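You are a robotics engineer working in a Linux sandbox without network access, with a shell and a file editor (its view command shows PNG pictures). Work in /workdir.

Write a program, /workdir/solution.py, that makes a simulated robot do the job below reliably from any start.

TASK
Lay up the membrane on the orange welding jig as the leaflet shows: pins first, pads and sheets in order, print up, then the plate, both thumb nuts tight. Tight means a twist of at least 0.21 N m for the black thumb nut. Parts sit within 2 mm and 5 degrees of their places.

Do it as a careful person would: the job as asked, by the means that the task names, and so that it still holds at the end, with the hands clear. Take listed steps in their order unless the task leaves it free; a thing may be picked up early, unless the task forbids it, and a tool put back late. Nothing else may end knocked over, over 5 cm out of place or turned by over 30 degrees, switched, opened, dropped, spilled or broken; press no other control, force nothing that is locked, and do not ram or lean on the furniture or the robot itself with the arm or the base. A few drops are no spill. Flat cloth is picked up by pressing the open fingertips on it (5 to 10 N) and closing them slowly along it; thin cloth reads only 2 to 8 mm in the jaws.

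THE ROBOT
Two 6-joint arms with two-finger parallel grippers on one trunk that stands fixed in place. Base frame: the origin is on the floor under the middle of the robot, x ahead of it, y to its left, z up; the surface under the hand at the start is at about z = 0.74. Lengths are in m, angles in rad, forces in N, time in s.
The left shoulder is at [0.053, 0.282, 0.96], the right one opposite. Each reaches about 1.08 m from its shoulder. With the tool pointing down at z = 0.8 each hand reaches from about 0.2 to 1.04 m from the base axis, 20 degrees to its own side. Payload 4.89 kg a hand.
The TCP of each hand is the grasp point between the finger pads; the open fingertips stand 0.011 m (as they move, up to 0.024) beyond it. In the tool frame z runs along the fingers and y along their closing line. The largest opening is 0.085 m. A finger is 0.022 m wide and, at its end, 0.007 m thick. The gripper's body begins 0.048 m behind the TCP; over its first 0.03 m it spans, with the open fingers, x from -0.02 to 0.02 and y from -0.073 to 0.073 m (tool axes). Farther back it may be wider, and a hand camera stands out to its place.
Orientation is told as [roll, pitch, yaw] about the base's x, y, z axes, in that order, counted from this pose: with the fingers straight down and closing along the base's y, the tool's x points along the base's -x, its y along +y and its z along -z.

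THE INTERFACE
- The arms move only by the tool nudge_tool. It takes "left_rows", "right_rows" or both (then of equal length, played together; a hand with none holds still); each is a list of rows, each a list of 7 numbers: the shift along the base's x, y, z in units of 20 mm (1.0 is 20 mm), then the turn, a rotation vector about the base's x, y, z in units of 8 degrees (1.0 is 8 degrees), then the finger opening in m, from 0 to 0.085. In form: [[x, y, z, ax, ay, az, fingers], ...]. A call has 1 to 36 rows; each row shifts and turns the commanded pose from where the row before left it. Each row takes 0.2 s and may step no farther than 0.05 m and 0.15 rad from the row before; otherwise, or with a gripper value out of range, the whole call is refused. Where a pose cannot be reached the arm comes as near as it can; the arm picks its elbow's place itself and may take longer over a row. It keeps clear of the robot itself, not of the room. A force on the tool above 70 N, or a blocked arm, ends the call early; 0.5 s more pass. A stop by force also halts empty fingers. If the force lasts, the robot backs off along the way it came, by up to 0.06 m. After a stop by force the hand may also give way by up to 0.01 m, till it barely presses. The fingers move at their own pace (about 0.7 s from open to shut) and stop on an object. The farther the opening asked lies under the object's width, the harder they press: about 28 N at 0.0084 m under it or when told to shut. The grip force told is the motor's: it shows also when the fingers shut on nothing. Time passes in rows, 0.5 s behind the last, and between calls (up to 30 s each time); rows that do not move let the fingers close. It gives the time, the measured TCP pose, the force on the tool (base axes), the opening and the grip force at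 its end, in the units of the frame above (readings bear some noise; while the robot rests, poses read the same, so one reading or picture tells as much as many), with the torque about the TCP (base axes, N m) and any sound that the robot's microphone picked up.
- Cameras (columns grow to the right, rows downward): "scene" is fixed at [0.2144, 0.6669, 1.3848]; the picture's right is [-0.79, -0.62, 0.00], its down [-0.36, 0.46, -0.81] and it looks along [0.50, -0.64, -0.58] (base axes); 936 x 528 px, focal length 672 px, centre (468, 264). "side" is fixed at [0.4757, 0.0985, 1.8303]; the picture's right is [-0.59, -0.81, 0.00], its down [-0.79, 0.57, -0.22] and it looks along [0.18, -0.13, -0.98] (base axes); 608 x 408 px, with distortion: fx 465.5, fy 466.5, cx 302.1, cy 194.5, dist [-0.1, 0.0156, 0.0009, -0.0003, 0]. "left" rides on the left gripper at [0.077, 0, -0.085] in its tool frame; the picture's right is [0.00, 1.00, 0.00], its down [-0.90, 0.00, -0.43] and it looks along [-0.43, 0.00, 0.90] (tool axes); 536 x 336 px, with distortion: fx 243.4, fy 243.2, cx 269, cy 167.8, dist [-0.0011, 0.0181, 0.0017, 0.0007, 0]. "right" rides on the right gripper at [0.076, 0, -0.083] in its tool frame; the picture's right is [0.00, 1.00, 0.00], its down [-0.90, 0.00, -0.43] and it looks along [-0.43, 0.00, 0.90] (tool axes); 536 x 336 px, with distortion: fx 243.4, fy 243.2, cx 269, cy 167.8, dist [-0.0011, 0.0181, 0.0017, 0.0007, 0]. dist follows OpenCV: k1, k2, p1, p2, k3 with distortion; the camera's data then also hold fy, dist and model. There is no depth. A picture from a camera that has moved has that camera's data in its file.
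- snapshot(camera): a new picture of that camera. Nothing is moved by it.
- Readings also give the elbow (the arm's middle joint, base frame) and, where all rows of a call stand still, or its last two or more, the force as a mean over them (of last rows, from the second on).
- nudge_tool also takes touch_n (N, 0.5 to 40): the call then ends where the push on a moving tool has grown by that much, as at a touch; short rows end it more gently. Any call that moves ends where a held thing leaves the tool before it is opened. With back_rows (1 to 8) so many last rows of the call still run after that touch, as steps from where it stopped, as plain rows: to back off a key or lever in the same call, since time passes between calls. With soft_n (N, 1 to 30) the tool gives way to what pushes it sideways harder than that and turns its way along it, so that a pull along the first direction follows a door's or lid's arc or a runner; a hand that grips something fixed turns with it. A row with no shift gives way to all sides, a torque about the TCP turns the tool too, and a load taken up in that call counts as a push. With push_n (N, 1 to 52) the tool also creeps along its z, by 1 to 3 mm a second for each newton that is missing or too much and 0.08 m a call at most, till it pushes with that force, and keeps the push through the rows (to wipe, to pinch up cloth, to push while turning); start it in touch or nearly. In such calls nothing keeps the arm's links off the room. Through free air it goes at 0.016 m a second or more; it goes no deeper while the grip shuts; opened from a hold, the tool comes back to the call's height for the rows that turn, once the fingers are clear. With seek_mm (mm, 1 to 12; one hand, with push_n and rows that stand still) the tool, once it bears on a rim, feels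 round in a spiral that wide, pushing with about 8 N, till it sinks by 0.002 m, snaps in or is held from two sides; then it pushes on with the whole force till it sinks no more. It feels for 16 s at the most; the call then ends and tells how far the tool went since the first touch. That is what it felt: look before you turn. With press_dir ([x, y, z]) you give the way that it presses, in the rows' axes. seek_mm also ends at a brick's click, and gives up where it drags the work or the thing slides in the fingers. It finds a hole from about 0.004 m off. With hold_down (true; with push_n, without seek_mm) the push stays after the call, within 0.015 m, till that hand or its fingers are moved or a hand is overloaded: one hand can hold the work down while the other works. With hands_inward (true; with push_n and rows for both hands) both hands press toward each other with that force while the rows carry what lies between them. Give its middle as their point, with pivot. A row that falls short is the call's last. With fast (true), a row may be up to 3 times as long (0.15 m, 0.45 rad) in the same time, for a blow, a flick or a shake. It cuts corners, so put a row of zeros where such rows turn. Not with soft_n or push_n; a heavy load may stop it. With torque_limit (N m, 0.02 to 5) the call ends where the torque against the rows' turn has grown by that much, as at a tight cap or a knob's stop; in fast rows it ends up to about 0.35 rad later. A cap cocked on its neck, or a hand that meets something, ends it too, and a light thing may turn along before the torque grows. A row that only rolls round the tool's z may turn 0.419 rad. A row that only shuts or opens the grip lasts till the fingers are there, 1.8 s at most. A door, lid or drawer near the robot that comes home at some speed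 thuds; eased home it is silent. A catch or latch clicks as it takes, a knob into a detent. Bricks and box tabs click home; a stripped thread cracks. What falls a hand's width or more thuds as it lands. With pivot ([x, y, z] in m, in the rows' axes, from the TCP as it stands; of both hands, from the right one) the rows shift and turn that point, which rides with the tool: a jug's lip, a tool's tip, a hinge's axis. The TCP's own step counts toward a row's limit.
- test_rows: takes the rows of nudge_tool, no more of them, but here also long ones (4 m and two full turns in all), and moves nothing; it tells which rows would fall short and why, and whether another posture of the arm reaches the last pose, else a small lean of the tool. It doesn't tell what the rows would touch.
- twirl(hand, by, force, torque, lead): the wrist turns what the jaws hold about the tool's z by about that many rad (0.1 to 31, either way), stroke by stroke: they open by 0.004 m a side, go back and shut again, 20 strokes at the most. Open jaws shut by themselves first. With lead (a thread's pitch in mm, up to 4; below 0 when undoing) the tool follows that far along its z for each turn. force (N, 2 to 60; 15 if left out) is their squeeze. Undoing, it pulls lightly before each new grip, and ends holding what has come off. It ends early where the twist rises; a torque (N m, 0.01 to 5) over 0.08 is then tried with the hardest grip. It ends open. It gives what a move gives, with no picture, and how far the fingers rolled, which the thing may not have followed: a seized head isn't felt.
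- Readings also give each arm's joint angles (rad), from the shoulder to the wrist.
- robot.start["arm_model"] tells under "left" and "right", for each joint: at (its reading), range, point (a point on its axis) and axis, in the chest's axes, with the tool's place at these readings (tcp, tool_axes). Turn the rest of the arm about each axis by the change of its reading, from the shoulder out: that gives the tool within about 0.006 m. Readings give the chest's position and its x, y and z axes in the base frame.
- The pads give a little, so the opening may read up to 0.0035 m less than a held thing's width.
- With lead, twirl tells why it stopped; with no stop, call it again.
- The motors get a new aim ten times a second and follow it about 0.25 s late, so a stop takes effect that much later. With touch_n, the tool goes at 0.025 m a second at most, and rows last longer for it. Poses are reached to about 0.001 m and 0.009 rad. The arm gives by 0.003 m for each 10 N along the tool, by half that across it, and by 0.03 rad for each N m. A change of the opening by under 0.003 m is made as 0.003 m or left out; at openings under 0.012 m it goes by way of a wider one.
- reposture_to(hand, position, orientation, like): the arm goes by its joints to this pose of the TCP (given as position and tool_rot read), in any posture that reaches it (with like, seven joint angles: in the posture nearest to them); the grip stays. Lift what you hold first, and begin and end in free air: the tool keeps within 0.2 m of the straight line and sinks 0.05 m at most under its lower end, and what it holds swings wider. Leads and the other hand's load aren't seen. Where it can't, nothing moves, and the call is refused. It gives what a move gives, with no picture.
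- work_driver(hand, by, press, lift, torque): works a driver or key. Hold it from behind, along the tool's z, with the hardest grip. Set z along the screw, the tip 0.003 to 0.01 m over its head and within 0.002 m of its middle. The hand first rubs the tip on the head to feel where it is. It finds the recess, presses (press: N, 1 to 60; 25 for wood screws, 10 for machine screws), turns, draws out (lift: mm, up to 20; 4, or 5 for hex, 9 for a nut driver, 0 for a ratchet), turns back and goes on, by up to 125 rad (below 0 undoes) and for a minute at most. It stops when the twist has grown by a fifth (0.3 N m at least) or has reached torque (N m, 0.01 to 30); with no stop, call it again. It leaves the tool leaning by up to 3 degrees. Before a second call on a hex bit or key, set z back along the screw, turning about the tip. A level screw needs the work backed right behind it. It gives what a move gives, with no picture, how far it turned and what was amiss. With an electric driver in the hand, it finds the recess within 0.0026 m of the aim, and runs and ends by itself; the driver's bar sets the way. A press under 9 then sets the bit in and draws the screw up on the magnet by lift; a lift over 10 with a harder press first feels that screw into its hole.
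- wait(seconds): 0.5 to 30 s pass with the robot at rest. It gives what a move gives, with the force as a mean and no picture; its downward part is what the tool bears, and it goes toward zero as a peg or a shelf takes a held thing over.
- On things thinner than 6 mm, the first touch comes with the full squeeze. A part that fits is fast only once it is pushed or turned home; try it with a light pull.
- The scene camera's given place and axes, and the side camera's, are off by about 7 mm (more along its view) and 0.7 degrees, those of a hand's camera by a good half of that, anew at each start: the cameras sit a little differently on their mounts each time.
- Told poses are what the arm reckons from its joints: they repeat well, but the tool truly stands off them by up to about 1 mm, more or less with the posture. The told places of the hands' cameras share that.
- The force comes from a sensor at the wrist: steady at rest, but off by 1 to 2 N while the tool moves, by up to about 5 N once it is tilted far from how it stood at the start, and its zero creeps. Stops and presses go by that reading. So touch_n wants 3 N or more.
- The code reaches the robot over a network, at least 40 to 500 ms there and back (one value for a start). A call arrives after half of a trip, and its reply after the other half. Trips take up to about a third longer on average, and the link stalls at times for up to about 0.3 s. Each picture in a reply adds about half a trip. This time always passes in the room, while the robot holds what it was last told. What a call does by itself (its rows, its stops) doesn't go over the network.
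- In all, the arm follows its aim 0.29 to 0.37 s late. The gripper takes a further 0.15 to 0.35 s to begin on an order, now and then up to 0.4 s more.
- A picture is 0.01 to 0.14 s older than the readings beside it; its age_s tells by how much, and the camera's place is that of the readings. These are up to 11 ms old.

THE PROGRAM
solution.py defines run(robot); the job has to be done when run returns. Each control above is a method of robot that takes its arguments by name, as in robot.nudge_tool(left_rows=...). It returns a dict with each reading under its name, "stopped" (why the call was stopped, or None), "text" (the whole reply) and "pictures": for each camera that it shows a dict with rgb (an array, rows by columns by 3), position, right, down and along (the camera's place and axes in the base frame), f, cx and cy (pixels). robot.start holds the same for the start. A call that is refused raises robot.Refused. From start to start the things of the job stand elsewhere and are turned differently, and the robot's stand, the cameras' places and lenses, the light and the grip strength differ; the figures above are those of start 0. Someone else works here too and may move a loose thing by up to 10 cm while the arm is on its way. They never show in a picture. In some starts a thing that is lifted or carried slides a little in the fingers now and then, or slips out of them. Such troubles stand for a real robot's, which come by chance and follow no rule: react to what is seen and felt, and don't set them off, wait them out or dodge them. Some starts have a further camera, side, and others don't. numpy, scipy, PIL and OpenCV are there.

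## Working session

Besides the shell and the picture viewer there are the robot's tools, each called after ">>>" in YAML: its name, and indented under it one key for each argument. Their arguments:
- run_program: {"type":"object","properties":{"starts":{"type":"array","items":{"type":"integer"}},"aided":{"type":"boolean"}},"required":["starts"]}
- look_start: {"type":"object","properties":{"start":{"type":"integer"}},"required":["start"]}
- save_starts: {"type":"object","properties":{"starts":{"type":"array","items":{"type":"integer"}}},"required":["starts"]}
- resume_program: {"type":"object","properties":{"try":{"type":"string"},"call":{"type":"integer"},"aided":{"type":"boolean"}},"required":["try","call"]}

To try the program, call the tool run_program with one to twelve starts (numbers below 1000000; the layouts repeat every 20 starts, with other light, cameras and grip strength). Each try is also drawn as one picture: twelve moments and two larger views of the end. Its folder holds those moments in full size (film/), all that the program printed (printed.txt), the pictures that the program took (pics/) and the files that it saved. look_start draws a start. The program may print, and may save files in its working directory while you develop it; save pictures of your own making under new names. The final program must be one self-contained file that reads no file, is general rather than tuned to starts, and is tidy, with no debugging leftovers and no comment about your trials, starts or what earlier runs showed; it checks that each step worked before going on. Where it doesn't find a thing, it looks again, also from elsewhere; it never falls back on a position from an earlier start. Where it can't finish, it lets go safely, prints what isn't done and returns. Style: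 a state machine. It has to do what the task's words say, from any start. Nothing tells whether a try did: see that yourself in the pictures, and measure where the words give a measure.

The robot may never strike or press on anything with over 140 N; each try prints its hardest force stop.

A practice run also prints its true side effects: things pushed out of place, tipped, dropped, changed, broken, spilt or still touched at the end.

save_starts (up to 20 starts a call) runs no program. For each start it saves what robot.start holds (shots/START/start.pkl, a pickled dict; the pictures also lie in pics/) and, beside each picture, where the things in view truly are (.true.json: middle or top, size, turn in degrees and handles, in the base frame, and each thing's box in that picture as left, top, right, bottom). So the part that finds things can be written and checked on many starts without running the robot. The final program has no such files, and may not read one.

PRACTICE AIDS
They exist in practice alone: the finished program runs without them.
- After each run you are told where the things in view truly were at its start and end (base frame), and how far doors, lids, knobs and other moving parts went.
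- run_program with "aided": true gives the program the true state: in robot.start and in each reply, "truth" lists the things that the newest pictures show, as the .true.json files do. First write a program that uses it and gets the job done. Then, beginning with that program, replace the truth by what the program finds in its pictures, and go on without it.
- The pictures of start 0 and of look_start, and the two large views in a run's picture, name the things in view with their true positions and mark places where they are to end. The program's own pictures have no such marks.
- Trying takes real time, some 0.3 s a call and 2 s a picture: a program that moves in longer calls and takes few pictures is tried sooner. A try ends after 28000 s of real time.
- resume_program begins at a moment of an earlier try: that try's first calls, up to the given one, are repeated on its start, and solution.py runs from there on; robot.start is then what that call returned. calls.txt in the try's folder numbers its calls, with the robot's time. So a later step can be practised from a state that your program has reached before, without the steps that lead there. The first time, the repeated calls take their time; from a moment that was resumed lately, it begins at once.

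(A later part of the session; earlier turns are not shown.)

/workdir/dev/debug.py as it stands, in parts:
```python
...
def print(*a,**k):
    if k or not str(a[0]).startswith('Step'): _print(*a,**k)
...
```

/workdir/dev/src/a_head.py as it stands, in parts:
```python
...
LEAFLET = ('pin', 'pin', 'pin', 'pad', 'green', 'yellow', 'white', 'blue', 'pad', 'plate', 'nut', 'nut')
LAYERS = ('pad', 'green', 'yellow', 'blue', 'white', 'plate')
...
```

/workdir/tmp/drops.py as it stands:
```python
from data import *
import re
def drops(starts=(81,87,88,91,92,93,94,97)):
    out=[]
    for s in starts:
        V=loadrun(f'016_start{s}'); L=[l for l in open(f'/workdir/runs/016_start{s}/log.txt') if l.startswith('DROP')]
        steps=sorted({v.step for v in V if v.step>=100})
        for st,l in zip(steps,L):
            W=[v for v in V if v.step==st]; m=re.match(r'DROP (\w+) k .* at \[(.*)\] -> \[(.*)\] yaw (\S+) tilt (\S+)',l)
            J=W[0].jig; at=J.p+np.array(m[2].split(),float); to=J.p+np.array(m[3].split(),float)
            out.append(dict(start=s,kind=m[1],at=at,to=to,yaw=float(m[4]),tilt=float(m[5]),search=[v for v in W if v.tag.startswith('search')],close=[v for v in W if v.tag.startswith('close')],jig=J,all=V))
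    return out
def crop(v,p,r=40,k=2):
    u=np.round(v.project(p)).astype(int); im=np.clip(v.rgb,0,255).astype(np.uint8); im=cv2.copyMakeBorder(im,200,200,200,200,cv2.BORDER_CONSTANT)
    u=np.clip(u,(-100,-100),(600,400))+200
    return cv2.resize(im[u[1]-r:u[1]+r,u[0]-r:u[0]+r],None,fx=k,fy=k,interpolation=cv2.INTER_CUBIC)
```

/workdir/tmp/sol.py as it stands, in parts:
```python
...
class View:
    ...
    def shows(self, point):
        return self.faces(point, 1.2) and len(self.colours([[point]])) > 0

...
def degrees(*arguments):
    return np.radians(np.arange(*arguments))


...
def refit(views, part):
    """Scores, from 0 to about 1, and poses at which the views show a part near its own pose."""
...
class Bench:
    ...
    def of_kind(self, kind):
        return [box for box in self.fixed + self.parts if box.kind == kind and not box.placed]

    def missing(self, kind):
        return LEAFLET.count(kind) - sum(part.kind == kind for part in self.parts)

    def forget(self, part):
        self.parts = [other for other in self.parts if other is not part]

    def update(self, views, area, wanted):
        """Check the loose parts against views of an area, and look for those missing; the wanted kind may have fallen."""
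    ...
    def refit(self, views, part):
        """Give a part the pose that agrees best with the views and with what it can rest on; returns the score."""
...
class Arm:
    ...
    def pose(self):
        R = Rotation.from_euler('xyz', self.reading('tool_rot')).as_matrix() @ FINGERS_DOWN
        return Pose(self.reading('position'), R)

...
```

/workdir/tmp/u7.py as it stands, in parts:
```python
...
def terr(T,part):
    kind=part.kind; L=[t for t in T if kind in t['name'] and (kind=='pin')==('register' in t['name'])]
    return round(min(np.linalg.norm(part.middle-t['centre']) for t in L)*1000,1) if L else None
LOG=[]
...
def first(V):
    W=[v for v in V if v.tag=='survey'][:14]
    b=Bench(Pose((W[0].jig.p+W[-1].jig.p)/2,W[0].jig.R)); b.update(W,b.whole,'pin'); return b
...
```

```bash
cd /workdir && cat > tmp/u8.py <<'P'
from u7 import *
import sys
def truths(T,kind): return [t for t in T if kind in t['name'] and (kind=='pin')==('register' in t['name'])]
for s in map(int,sys.argv[1:]):
    D=drops((s,)); 
    if not D: continue
    b=first(D[0]['all']); print(s,'missing',[k for k in set(LEAFLET) if b.missing(k)])
    for d in D:
        kind=d['kind']; T=d['search'][-1].truth
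        own=b.of_kind(kind); L=truths(T,kind)
        if not own or not L: print('  skip',kind); continue
        gone=max(own,key=lambda p:min(np.linalg.norm(p.middle-t['centre']) for t in L))
        if len(own)+0>0 and b.missing(kind)==0: b.forget(gone)
        LOG.clear(); t=time.time(); n0=set(map(id,b.parts))
        r=0.25 if kind in LAYERS else 0.14
        b.update(d['search'],(d['at'][:2],(r,r)),kind)
        lost=len(n0-set(map(id,b.parts)))
        new=[(w[0],round(a+c,2),p) for w,ok,a,c,p in LOG if ok]
        def e(p): return round(np.linalg.norm(p.middle-d['to'])*1000,1)
        out=f"  {kind} to {(d['to']-d['jig'].p).round(3)} tilt {d['tilt']} {time.time()-t:.0f}s lost{lost} new {[(w,p.kind,sc,e(p),round(np.degrees(p.pose.tilt))) for w,sc,p in new]} rej {[(w[0],p.kind,round(a+c,2),e(p)) for w,ok,a,c,p in LOG if not ok and a+c>.85]}"
        for w,sc,p in new:
            if d['close'] and p.kind==kind:
                sc=b.refit(d['close'],p); out+=f" close {sc:.2f} {e(p)} {np.degrees(p.pose.tilt):.0f}"
        print(out.replace('np.float64',''))
P
(tmp/py tmp/u8.py 81 87 88 91 > tmp/o1.txt 2>&1 & tmp/py tmp/u8.py 92 93 94 97 > tmp/o2.txt 2>&1; wait); cat tmp/o1.txt tmp/o2.txt
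```

```text
81 missing []
  pin to [0.018 0.09  0.033] tilt 90.0 2s lost0 new [('F', 'pin', 1.49, (3.6), 79)] rej [('F', 'pin', 1.37, (118.7)), ('F', 'pin', 1.25, (129.0)), ('F', 'pin', 1.16, (17.6)), ('F', 'pin', 1.09, (123.2)), ('F', 'pin', 1.06, (96.9)), ('F', 'pin', 1.0, (147.9)), ('F', 'pin', 0.98, (125.0)), ('F', 'pin', 0.96, (164.5))] close 0.62 4.0 75
  pin to [0.034 0.113 0.017] tilt 90.0 2s lost1 new [('F', 'pin', 1.71, (84.0), 90), ('F', 'pin', 1.5, (2.4), 90)] rej [('F', 'pin', 1.31, (96.1)), ('F', 'pin', 1.18, (105.0)), ('F', 'pin', 1.09, (111.8)), ('F', 'pin', 1.01, (149.0)), ('F', 'pin', 1.01, (98.6)), ('F', 'pin', 0.99, (139.3)), ('F', 'pin', 0.99, (110.5)), ('F', 'pin', 0.94, (92.8)), ('F', 'pin', 0.87, (96.8))] close 0.67 83.5 90 close 0.62 2.2 90
  pin to [0.106 0.052 0.016] tilt 90.0 3s lost0 new [('F', 'pin', 1.3, (2.2), 90)] rej [('F', 'pin', 0.95, (209.1)), ('F', 'pin', 0.88, (202.1)), ('F', 'pin', 0.87, (177.2))] close 0.50 2.5 90
  nut to [0.122 0.102 0.01 ] tilt 9.0 10s lost2 new [('F', 'nut', 1.22, (2.7), 0), ('S', 'pin', 1.16, (104.6), 0)] rej [('S', 'pin', 0.88, (149.9)), ('S', 'pin', 0.88, (83.1)), ('S', 'pin', 0.88, (45.9))] close 0.72 2.1 0
  skip nut
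  skip green
  skip pad
87 missing []
  pin to [0.088 0.019 0.005] tilt 90.0 2s lost0 new [('F', 'pin', 1.71, (0.8), 90)] rej [('F', 'pin', 1.46, (188.2)), ('F', 'pin', 1.35, (190.2)), ('F', 'pin', 1.05, (31.9)), ('F', 'pin', 1.02, (192.5)), ('F', 'pin', 0.98, (190.5)), ('F', 'pin', 0.94, (179.7)), ('F', 'pin', 0.93, (197.4))] close 0.65 0.4 90
  pin to [0.08  0.034 0.005] tilt 90.0 2s lost0 new [('F', 'pin', 1.62, (0.4), 90)] rej [('F', 'pin', 1.34, (174.1)), ('F', 'pin', 1.28, (176.3)), ('F', 'pin', 1.08, (173.1)), ('F', 'pin', 1.06, (169.2)), ('F', 'pin', 1.0, (179.7)), ('F', 'pin', 0.96, (24.9)), ('F', 'pin', 0.93, (184.4))] close 0.69 1.0 90
  pin to [0.03  0.049 0.026] tilt 0.0 3s lost0 new [('F', 'pin', 1.76, (0.9), 0)] rej [('F', 'pin', 1.31, (166.0)), ('F', 'pin', 1.08, (152.5))] close 0.71 1.4 0
  skip nut
  skip nut
  skip green
  skip yellow
  skip pad
88 missing []
  pin to [ 0.123 -0.022  0.017] tilt 90.0 4s lost0 new [('F', 'pin', 1.16, (7.9), 106)] rej [('F', 'pin', 1.0, (16.7)), ('F', 'pin', 0.95, (153.5)), ('F', 'pin', 0.87, (128.5))] close 0.50 2.5 90
  pin to [0.008 0.083 0.039] tilt 21.0 3s lost0 new [('F', 'pin', 1.49, (128.8), 0)] rej [('F', 'pin', 1.39, (4.9)), ('F', 'pin', 1.38, (1.1)), ('F', 'pin', 1.25, (133.6)), ('F', 'pin', 1.23, (140.9)), ('F', 'pin', 1.09, (130.3)), ('F', 'pin', 1.05, (170.1)), ('F', 'pin', 0.97, (132.8)), ('F', 'pin', 0.95, (139.4)), ('F', 'pin', 0.86, (133.3))] close 0.07 129.3 0
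  pin to [-0.129  0.081  0.006] tilt 90.0 2s lost0 new [('F', 'pin', 1.65, (1.1), 90)] rej [('F', 'pin', 1.52, (140.4)), ('F', 'pin', 1.36, (139.8)), ('F', 'pin', 1.25, (125.4)), ('F', 'pin', 0.96, (142.2)), ('F', 'pin', 0.9, (82.0)), ('F', 'pin', 0.89, (155.1))] close 0.56 1.2 100
  nut to [0.    0.108 0.063] tilt 0.0 3s lost1 new [('S', 'pin', 1.08, (143.2), 0)] rej [('S', 'pin', 0.91, (83.6)), ('S', 'pin', 0.9, (170.0))]
  nut to [0.    0.108 0.08 ] tilt 0.0 1s lost1 new [] rej []
  green to [ 0.073 -0.131  0.028] tilt 7.0 3s lost0 new [('F', 'green', 1.66, (0.5), 6)] rej []
  yellow to [ 0.031 -0.013  0.027] tilt 31.0 5s lost1 new [('F', 'yellow', 1.27, (3.2), 32), ('S', 'pin', 1.15, (184.3), 0)] rej [('S', 'pin', 1.03, (161.6)), ('S', 'pin', 0.98, (140.0)), ('S', 'pin', 0.92, (192.7)), ('S', 'pin', 0.91, (174.9))]
  pad to [0.061 0.158 0.025] tilt 6.0 5s lost1 new [('F', 'pad', 1.79, (0.7), 5)] rej [('S', 'pin', 0.92, (146.8)), ('S', 'pin', 0.86, (148.5)), ('S', 'pin', 0.86, (218.5)), ('S', 'pin', 0.85, (124.3))]
91 missing []
  pin to [ 0.136 -0.152  0.005] tilt 90.0 2s lost0 new [('F', 'pin', 1.89, (1.5), 90)] rej [('F', 'pin', 1.21, (91.2)), ('F', 'pin', 1.06, (70.4)), ('F', 'pin', 1.05, (99.0)), ('F', 'pin', 0.96, (178.5)), ('F', 'pin', 0.91, (114.9))] close 0.81 1.5 90
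  pin to [0.001 0.072 0.042] tilt 0.0 2s lost0 new [('F', 'pin', 1.64, (1.9), 0)] rej [('F', 'pin', 1.6, (143.6)), ('F', 'pin', 1.6, (138.4)), ('F', 'pin', 1.14, (155.2)), ('F', 'pin', 1.13, (144.9))] close 0.86 1.7 0
  pin to [0.001 0.072 0.042] tilt 0.0 2s lost0 new [('F', 'pin', 1.6, (19.6), 0)] rej [('F', 'pin', 1.44, (144.0)), ('F', 'pin', 1.31, (139.1)), ('F', 'pin', 1.1, (153.7)), ('F', 'pin', 1.07, (152.9)), ('F', 'pin', 1.05, (131.8)), ('F', 'pin', 1.0, (136.0)), ('F', 'pin', 0.91, (128.7)), ('F', 'pin', 0.85, (143.2))] close 0.93 19.4 0
  nut to [0.064 0.147 0.016] tilt 142.0 2s lost0 new [('F', 'nut', 1.78, (2.4), 151)] rej [] close 1.23 1.2 147
  nut to [0.118 0.027 0.02 ] tilt 180.0 3s lost0 new [] rej []
  green to [ 0.113 -0.155  0.026] tilt 10.0 4s lost1 new [('F', 'green', 1.65, (1.5), 11), ('S', 'pin', 1.2, (167.7), 0)] rej [('S', 'pin', 0.92, (224.9)), ('S', 'pin', 0.88, (207.2))]
  yellow to [0.049 0.114 0.026] tilt 7.0 7s lost1 new [('F', 'yellow', 1.67, (1.3), 7)] rej [('S', 'pin', 0.99, (147.8)), ('S', 'pin', 0.99, (114.1)), ('S', 'pin', 0.96, (101.2)), ('S', 'pin', 0.9, (69.1))]
  pad to [0.024 0.123 0.029] tilt 27.0 8s lost1 new [('F', 'pad', 1.58, (1.8), 28), ('S', 'pin', 1.26, (58.2), 0)] rej [('S', 'pin', 1.09, (56.4)), ('S', 'pin', 0.99, (179.5))]
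92 missing []
  pin to [-0.101  0.079  0.005] tilt 90.0 2s lost0 new [('F', 'pin', 1.71, (0.6), 90)] rej [('F', 'pin', 1.39, (204.5)), ('F', 'pin', 1.38, (201.1)), ('F', 'pin', 1.26, (146.5)), ('F', 'pin', 1.23, (225.1)), ('F', 'pin', 1.12, (228.0)), ('F', 'pin', 1.1, (217.0)), ('F', 'pin', 1.07, (219.5)), ('F', 'pin', 0.86, (191.0)), ('F', 'pin', 0.85, (219.7))] close 0.61 3.0 77
  pin to [0.015 0.09  0.033] tilt 91.0 2s lost0 new [('F', 'pin', 1.72, (1.1), 90)] rej [('F', 'pin', 1.36, (119.4)), ('F', 'pin', 1.18, (124.0)), ('F', 'pin', 1.1, (139.1)), ('F', 'pin', 1.05, (130.0)), ('F', 'pin', 1.04, (129.7)), ('F', 'pin', 0.98, (121.7)), ('F', 'pin', 0.95, (166.6))] close 0.80 0.8 90
  pin to [ 0.134 -0.06   0.005] tilt 90.0 2s lost0 new [('F', 'pin', 1.68, (1.2), 90)] rej [('F', 'pin', 1.01, (160.1)), ('F', 'pin', 0.93, (165.5)), ('F', 'pin', 0.86, (202.5))] close 0.62 2.5 80
  nut to [ 0.    -0.109  0.062] tilt 0.0 1s lost0 new [] rej []
  nut to [-0.001 -0.108  0.079] tilt 0.0 1s lost0 new [] rej []
  green to [-0.002 -0.007  0.076] tilt 9.0 5s lost1 new [('F', 'green', 1.49, (0.8), 8), ('S', 'pin', 1.05, (148.2), 0)] rej [('S', 'pin', 0.92, (153.1)), ('S', 'pin', 0.91, (143.9))]
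  yellow to [0.066 0.109 0.025] tilt 6.0 3s lost0 new [('F', 'yellow', 1.65, (0.7), 6)] rej []
  pad to [ 0.073 -0.126  0.024] tilt 176.0 3s lost0 new [('F', 'pad', 1.76, (0.3), 4)] rej []
93 missing []
  pin to [-0.002 -0.074  0.033] tilt 91.0 2s lost0 new [('F', 'pin', 1.87, (1.9), 90)] rej [('F', 'pin', 1.41, (135.9)), ('F', 'pin', 1.35, (140.1)), ('F', 'pin', 1.25, (154.9)), ('F', 'pin', 1.22, (144.0)), ('F', 'pin', 1.15, (148.6)), ('F', 'pin', 1.09, (148.2)), ('F', 'pin', 1.04, (146.3)), ('F', 'pin', 1.03, (161.1)), ('F', 'pin', 0.94, (106.2))] close 0.68 3.6 78
  pin to [ 0.109 -0.001  0.018] tilt 0.0 2s lost0 new [('F', 'pin', 1.45, (210.2), 0)] rej [('F', 'pin', 1.27, (132.9)), ('F', 'pin', 1.18, (213.5)), ('F', 'pin', 1.15, (213.3)), ('F', 'pin', 1.11, (11.6)), ('F', 'pin', 1.04, (196.7)), ('F', 'pin', 0.94, (210.2)), ('F', 'pin', 0.88, (46.9))] close 0.00 210.2 0
  pin to [0.093 0.08  0.005] tilt 90.0 2s lost1 new [('F', 'pin', 1.93, (0.8), 90), ('F', 'pin', 1.47, (183.6), 101)] rej [('F', 'pin', 1.33, (133.5)), ('F', 'pin', 1.23, (144.1)), ('F', 'pin', 1.09, (112.5)), ('F', 'pin', 1.06, (172.9)), ('F', 'pin', 0.97, (176.6)), ('F', 'pin', 0.86, (72.2))] close 0.84 1.1 90 close 0.34 187.0 106
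  nut to [-0.1   -0.25   0.009] tilt 0.0 3s lost0 new [('F', 'nut', 2.09, (1.1), 0)] rej [('F', 'nut', 0.87, (177.5))] close 0.74 1.1 0
  nut to [-0.083  0.092  0.009] tilt 0.0 3s lost0 new [('F', 'nut', 2.07, (1.7), 0)] rej [] close 0.82 1.8 0
  green to [ 0.088 -0.146  0.028] tilt 8.0 3s lost0 new [('F', 'green', 1.62, (1.0), 7)] rej []
  yellow to [0.    0.    0.035] tilt 3.0 5s lost2 new [('F', 'yellow', 1.67, (1.4), 3), ('S', 'pin', 1.15, (250.2), 90), ('S', 'pin', 1.15, (137.1), 0)] rej [('S', 'pin', 1.06, (135.9)), ('S', 'pin', 1.01, (135.2)), ('S', 'pin', 0.99, (188.3))]
  pad to [ 0.018 -0.125  0.041] tilt 50.0 5s lost3 new [('F', 'pad', 1.1, (2.0), 50), ('S', 'pin', 1.12, (181.1), 0), ('S', 'pin', 1.08, (235.5), 0)] rej [('S', 'pin', 1.02, (228.0)), ('S', 'pin', 0.93, (93.7))]
94 missing []
  pin to [-0.011  0.08   0.037] tilt 11.0 2s lost0 new [('F', 'pin', 1.68, (2.5), 8)] rej [('F', 'pin', 1.45, (138.6)), ('F', 'pin', 1.21, (123.3)), ('F', 'pin', 1.19, (135.5)), ('F', 'pin', 1.16, (143.5)), ('F', 'pin', 0.94, (116.7)), ('F', 'pin', 0.87, (126.0))] close 0.81 2.5 7
  pin to [0.063 0.003 0.005] tilt 90.0 3s lost0 new [('F', 'pin', 1.5, (3.3), 79)] rej [] close 0.58 3.2 78
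  pin to [-0.011  0.08   0.037] tilt 11.0 3s lost0 new [('F', 'pin', 1.87, (151.0), 90)] rej [('F', 'pin', 1.47, (139.6)), ('F', 'pin', 1.1, (151.2)), ('F', 'pin', 1.04, (131.0)), ('F', 'pin', 1.02, (157.1)), ('F', 'pin', 1.0, (147.0)), ('F', 'pin', 0.96, (193.5)), ('F', 'pin', 0.91, (135.6))] close 0.64 149.5 90
  nut to [ 0.076 -0.017  0.012] tilt 45.0 4s lost1 new [('F', 'nut', 1.79, (2.4), 43)] rej [] close 0.90 2.4 45
  nut to [0.152 0.188 0.038] tilt 0.0 4s lost0 new [] rej [('S', 'pin', 0.98, (59.8)), ('S', 'pin', 0.92, (124.7)), ('S', 'pin', 0.91, (124.6)), ('S', 'pin', 0.89, (130.4))]
  green to [ 0.049 -0.056  0.029] tilt 2.0 5s lost1 new [('F', 'green', 1.77, (2.5), 2), ('S', 'pin', 1.01, (155.1), 0)] rej [('S', 'pin', 0.99, (155.5)), ('S', 'pin', 0.97, (140.3)), ('S', 'pin', 0.92, (115.0))]
  yellow to [0.046 0.123 0.03 ] tilt 18.0 3s lost1 new [('F', 'yellow', 1.42, (2.4), 17)] rej []
  pad to [0.026 0.124 0.035] tilt 11.0 4s lost1 new [('F', 'pad', 1.74, (2.6), 11)] rej []
97 missing []
  pin to [0.083 0.013 0.005] tilt 90.0 3s lost0 new [('F', 'pin', 1.77, (1.2), 90)] rej [('F', 'pin', 1.0, (40.2)), ('F', 'pin', 0.86, (131.0))] close 0.75 0.9 90
  pin to [0.083 0.013 0.005] tilt 90.0 3s lost0 new [('F', 'pin', 1.73, (33.7), 90)] rej [('F', 'pin', 1.2, (141.5)), ('F', 'pin', 1.12, (149.4)), ('F', 'pin', 0.98, (158.4)), ('F', 'pin', 0.87, (133.7))] close 0.72 33.7 90
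  pin to [0.083 0.013 0.005] tilt 90.0 4s lost0 new [('F', 'pin', 1.37, (36.1), 90)] rej [('F', 'pin', 1.17, (145.3)), ('F', 'pin', 1.14, (118.1)), ('F', 'pin', 1.13, (191.4)), ('F', 'pin', 1.13, (39.1)), ('F', 'pin', 1.11, (120.3)), ('F', 'pin', 1.08, (191.7)), ('F', 'pin', 1.06, (31.7)), ('F', 'pin', 0.86, (124.7))] close 0.64 36.6 90
  nut to [-0.192 -0.077  0.009] tilt 180.0 1s lost0 new [('F', 'nut', 2.14, (0.6), 180)] rej [] close 1.25 1.0 180
  skip nut
  skip green
  skip yellow
  skip pad
```

```bash
cd /workdir && cat > tmp/u9.py <<'P'
from u7 import *
from drops import crop
import sys
ims=[]
for s in (81,87,88,91,92,93):
    D=drops((s,)); b=first(D[0]['all']); d=D[0]
    L=[t for t in d['search'][-1].truth if 'register' in t['name']]
    gone=max(b.of_kind('pin'),key=lambda p:min(np.linalg.norm(p.middle-t['centre']) for t in L)); b.forget(gone)
    LOG.clear(); b.update(d['search'],(d['at'][:2],(.14,.14)),'pin')
    print(s,'at',(d['at']-d['jig'].p).round(3),'to',(d['to']-d['jig'].p).round(3))
    for w,ok,a,c,p in LOG[:4]:
        print('   ',ok,a,c,(p.middle-d['jig'].p).round(3),round(np.degrees(p.pose.tilt)),sum(v.shows(p.middle) for v in d['search']))
        v=min(d['search'],key=lambda v:np.linalg.norm(v.camera.p-p.middle)+10*(not v.shows(p.middle))); ims.append(crop(v,p.middle,40,3))
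    while len(ims)%4: ims.append(ims[-1]*0)
cv2.imwrite('tmp/a.png',np.vstack([np.hstack(ims[i:i+8]) for i in range(0,len(ims),8)])[...,::-1])
P
tmp/py tmp/u9.py
```

```text
81 at [0.013 0.082 0.073] to [0.018 0.09  0.033]
    True 0.92 0.57 [0.017 0.093 0.031] 79 6
    False 0.73 0.64 [0.057 0.201 0.047] 0 1
    False 0.68 0.57 [0.081 0.202 0.046] 0 2
    False 0.8 0.36 [0.026 0.088 0.017] 0 6
87 at [0.013 0.083 0.073] to [0.088 0.019 0.005]
    True 1.11 0.6 [0.089 0.019 0.005] 90 3
    False 0.75 0.71 [0.08  0.203 0.045] 0 2
    False 0.71 0.64 [0.056 0.202 0.046] 0 1
    False 0.58 0.47 [0.099 0.047 0.015] 90 3
88 at [0.11  0.001 0.072] to [ 0.123 -0.022  0.017]
    True 0.76 0.4 [ 0.127 -0.024  0.01 ] 106 6
    False 0.71 0.29 [ 0.129 -0.032  0.005] 0 6
    False 0.56 0.39 [-0.006 -0.102  0.041] 0 2
    False 0.49 0.38 [ 0.044 -0.123  0.027] 0 4
91 at [ 0.097 -0.119  0.073] to [ 0.136 -0.152  0.005]
    True 1.17 0.72 [ 0.135 -0.151  0.005] 90 6
    False 0.76 0.45 [ 0.079 -0.208  0.049] 0 4
    False 0.67 0.39 [ 0.148 -0.21   0.043] 0 4
    False 0.65 0.4 [ 0.066 -0.209  0.045] 0 3
92 at [-0.013  0.082  0.073] to [-0.101  0.079  0.005]
    True 1.11 0.6 [-0.1    0.079  0.005] 90 4
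    False 0.68 0.71 [0.056 0.206 0.037] 0 2
    False 0.74 0.64 [0.053 0.202 0.046] 0 2
    False 0.76 0.5 [-0.031  0.202  0.044] 0 2
93 at [ 0.    -0.083  0.073] to [-0.002 -0.074  0.033]
    True 1.18 0.69 [-0.    -0.074  0.033] 90 6
    False 0.77 0.64 [ 0.044 -0.201  0.046] 0 1
    False 0.64 0.71 [ 0.046 -0.206  0.037] 0 2
    False 0.68 0.57 [ 0.078 -0.206  0.045] 0 2
```

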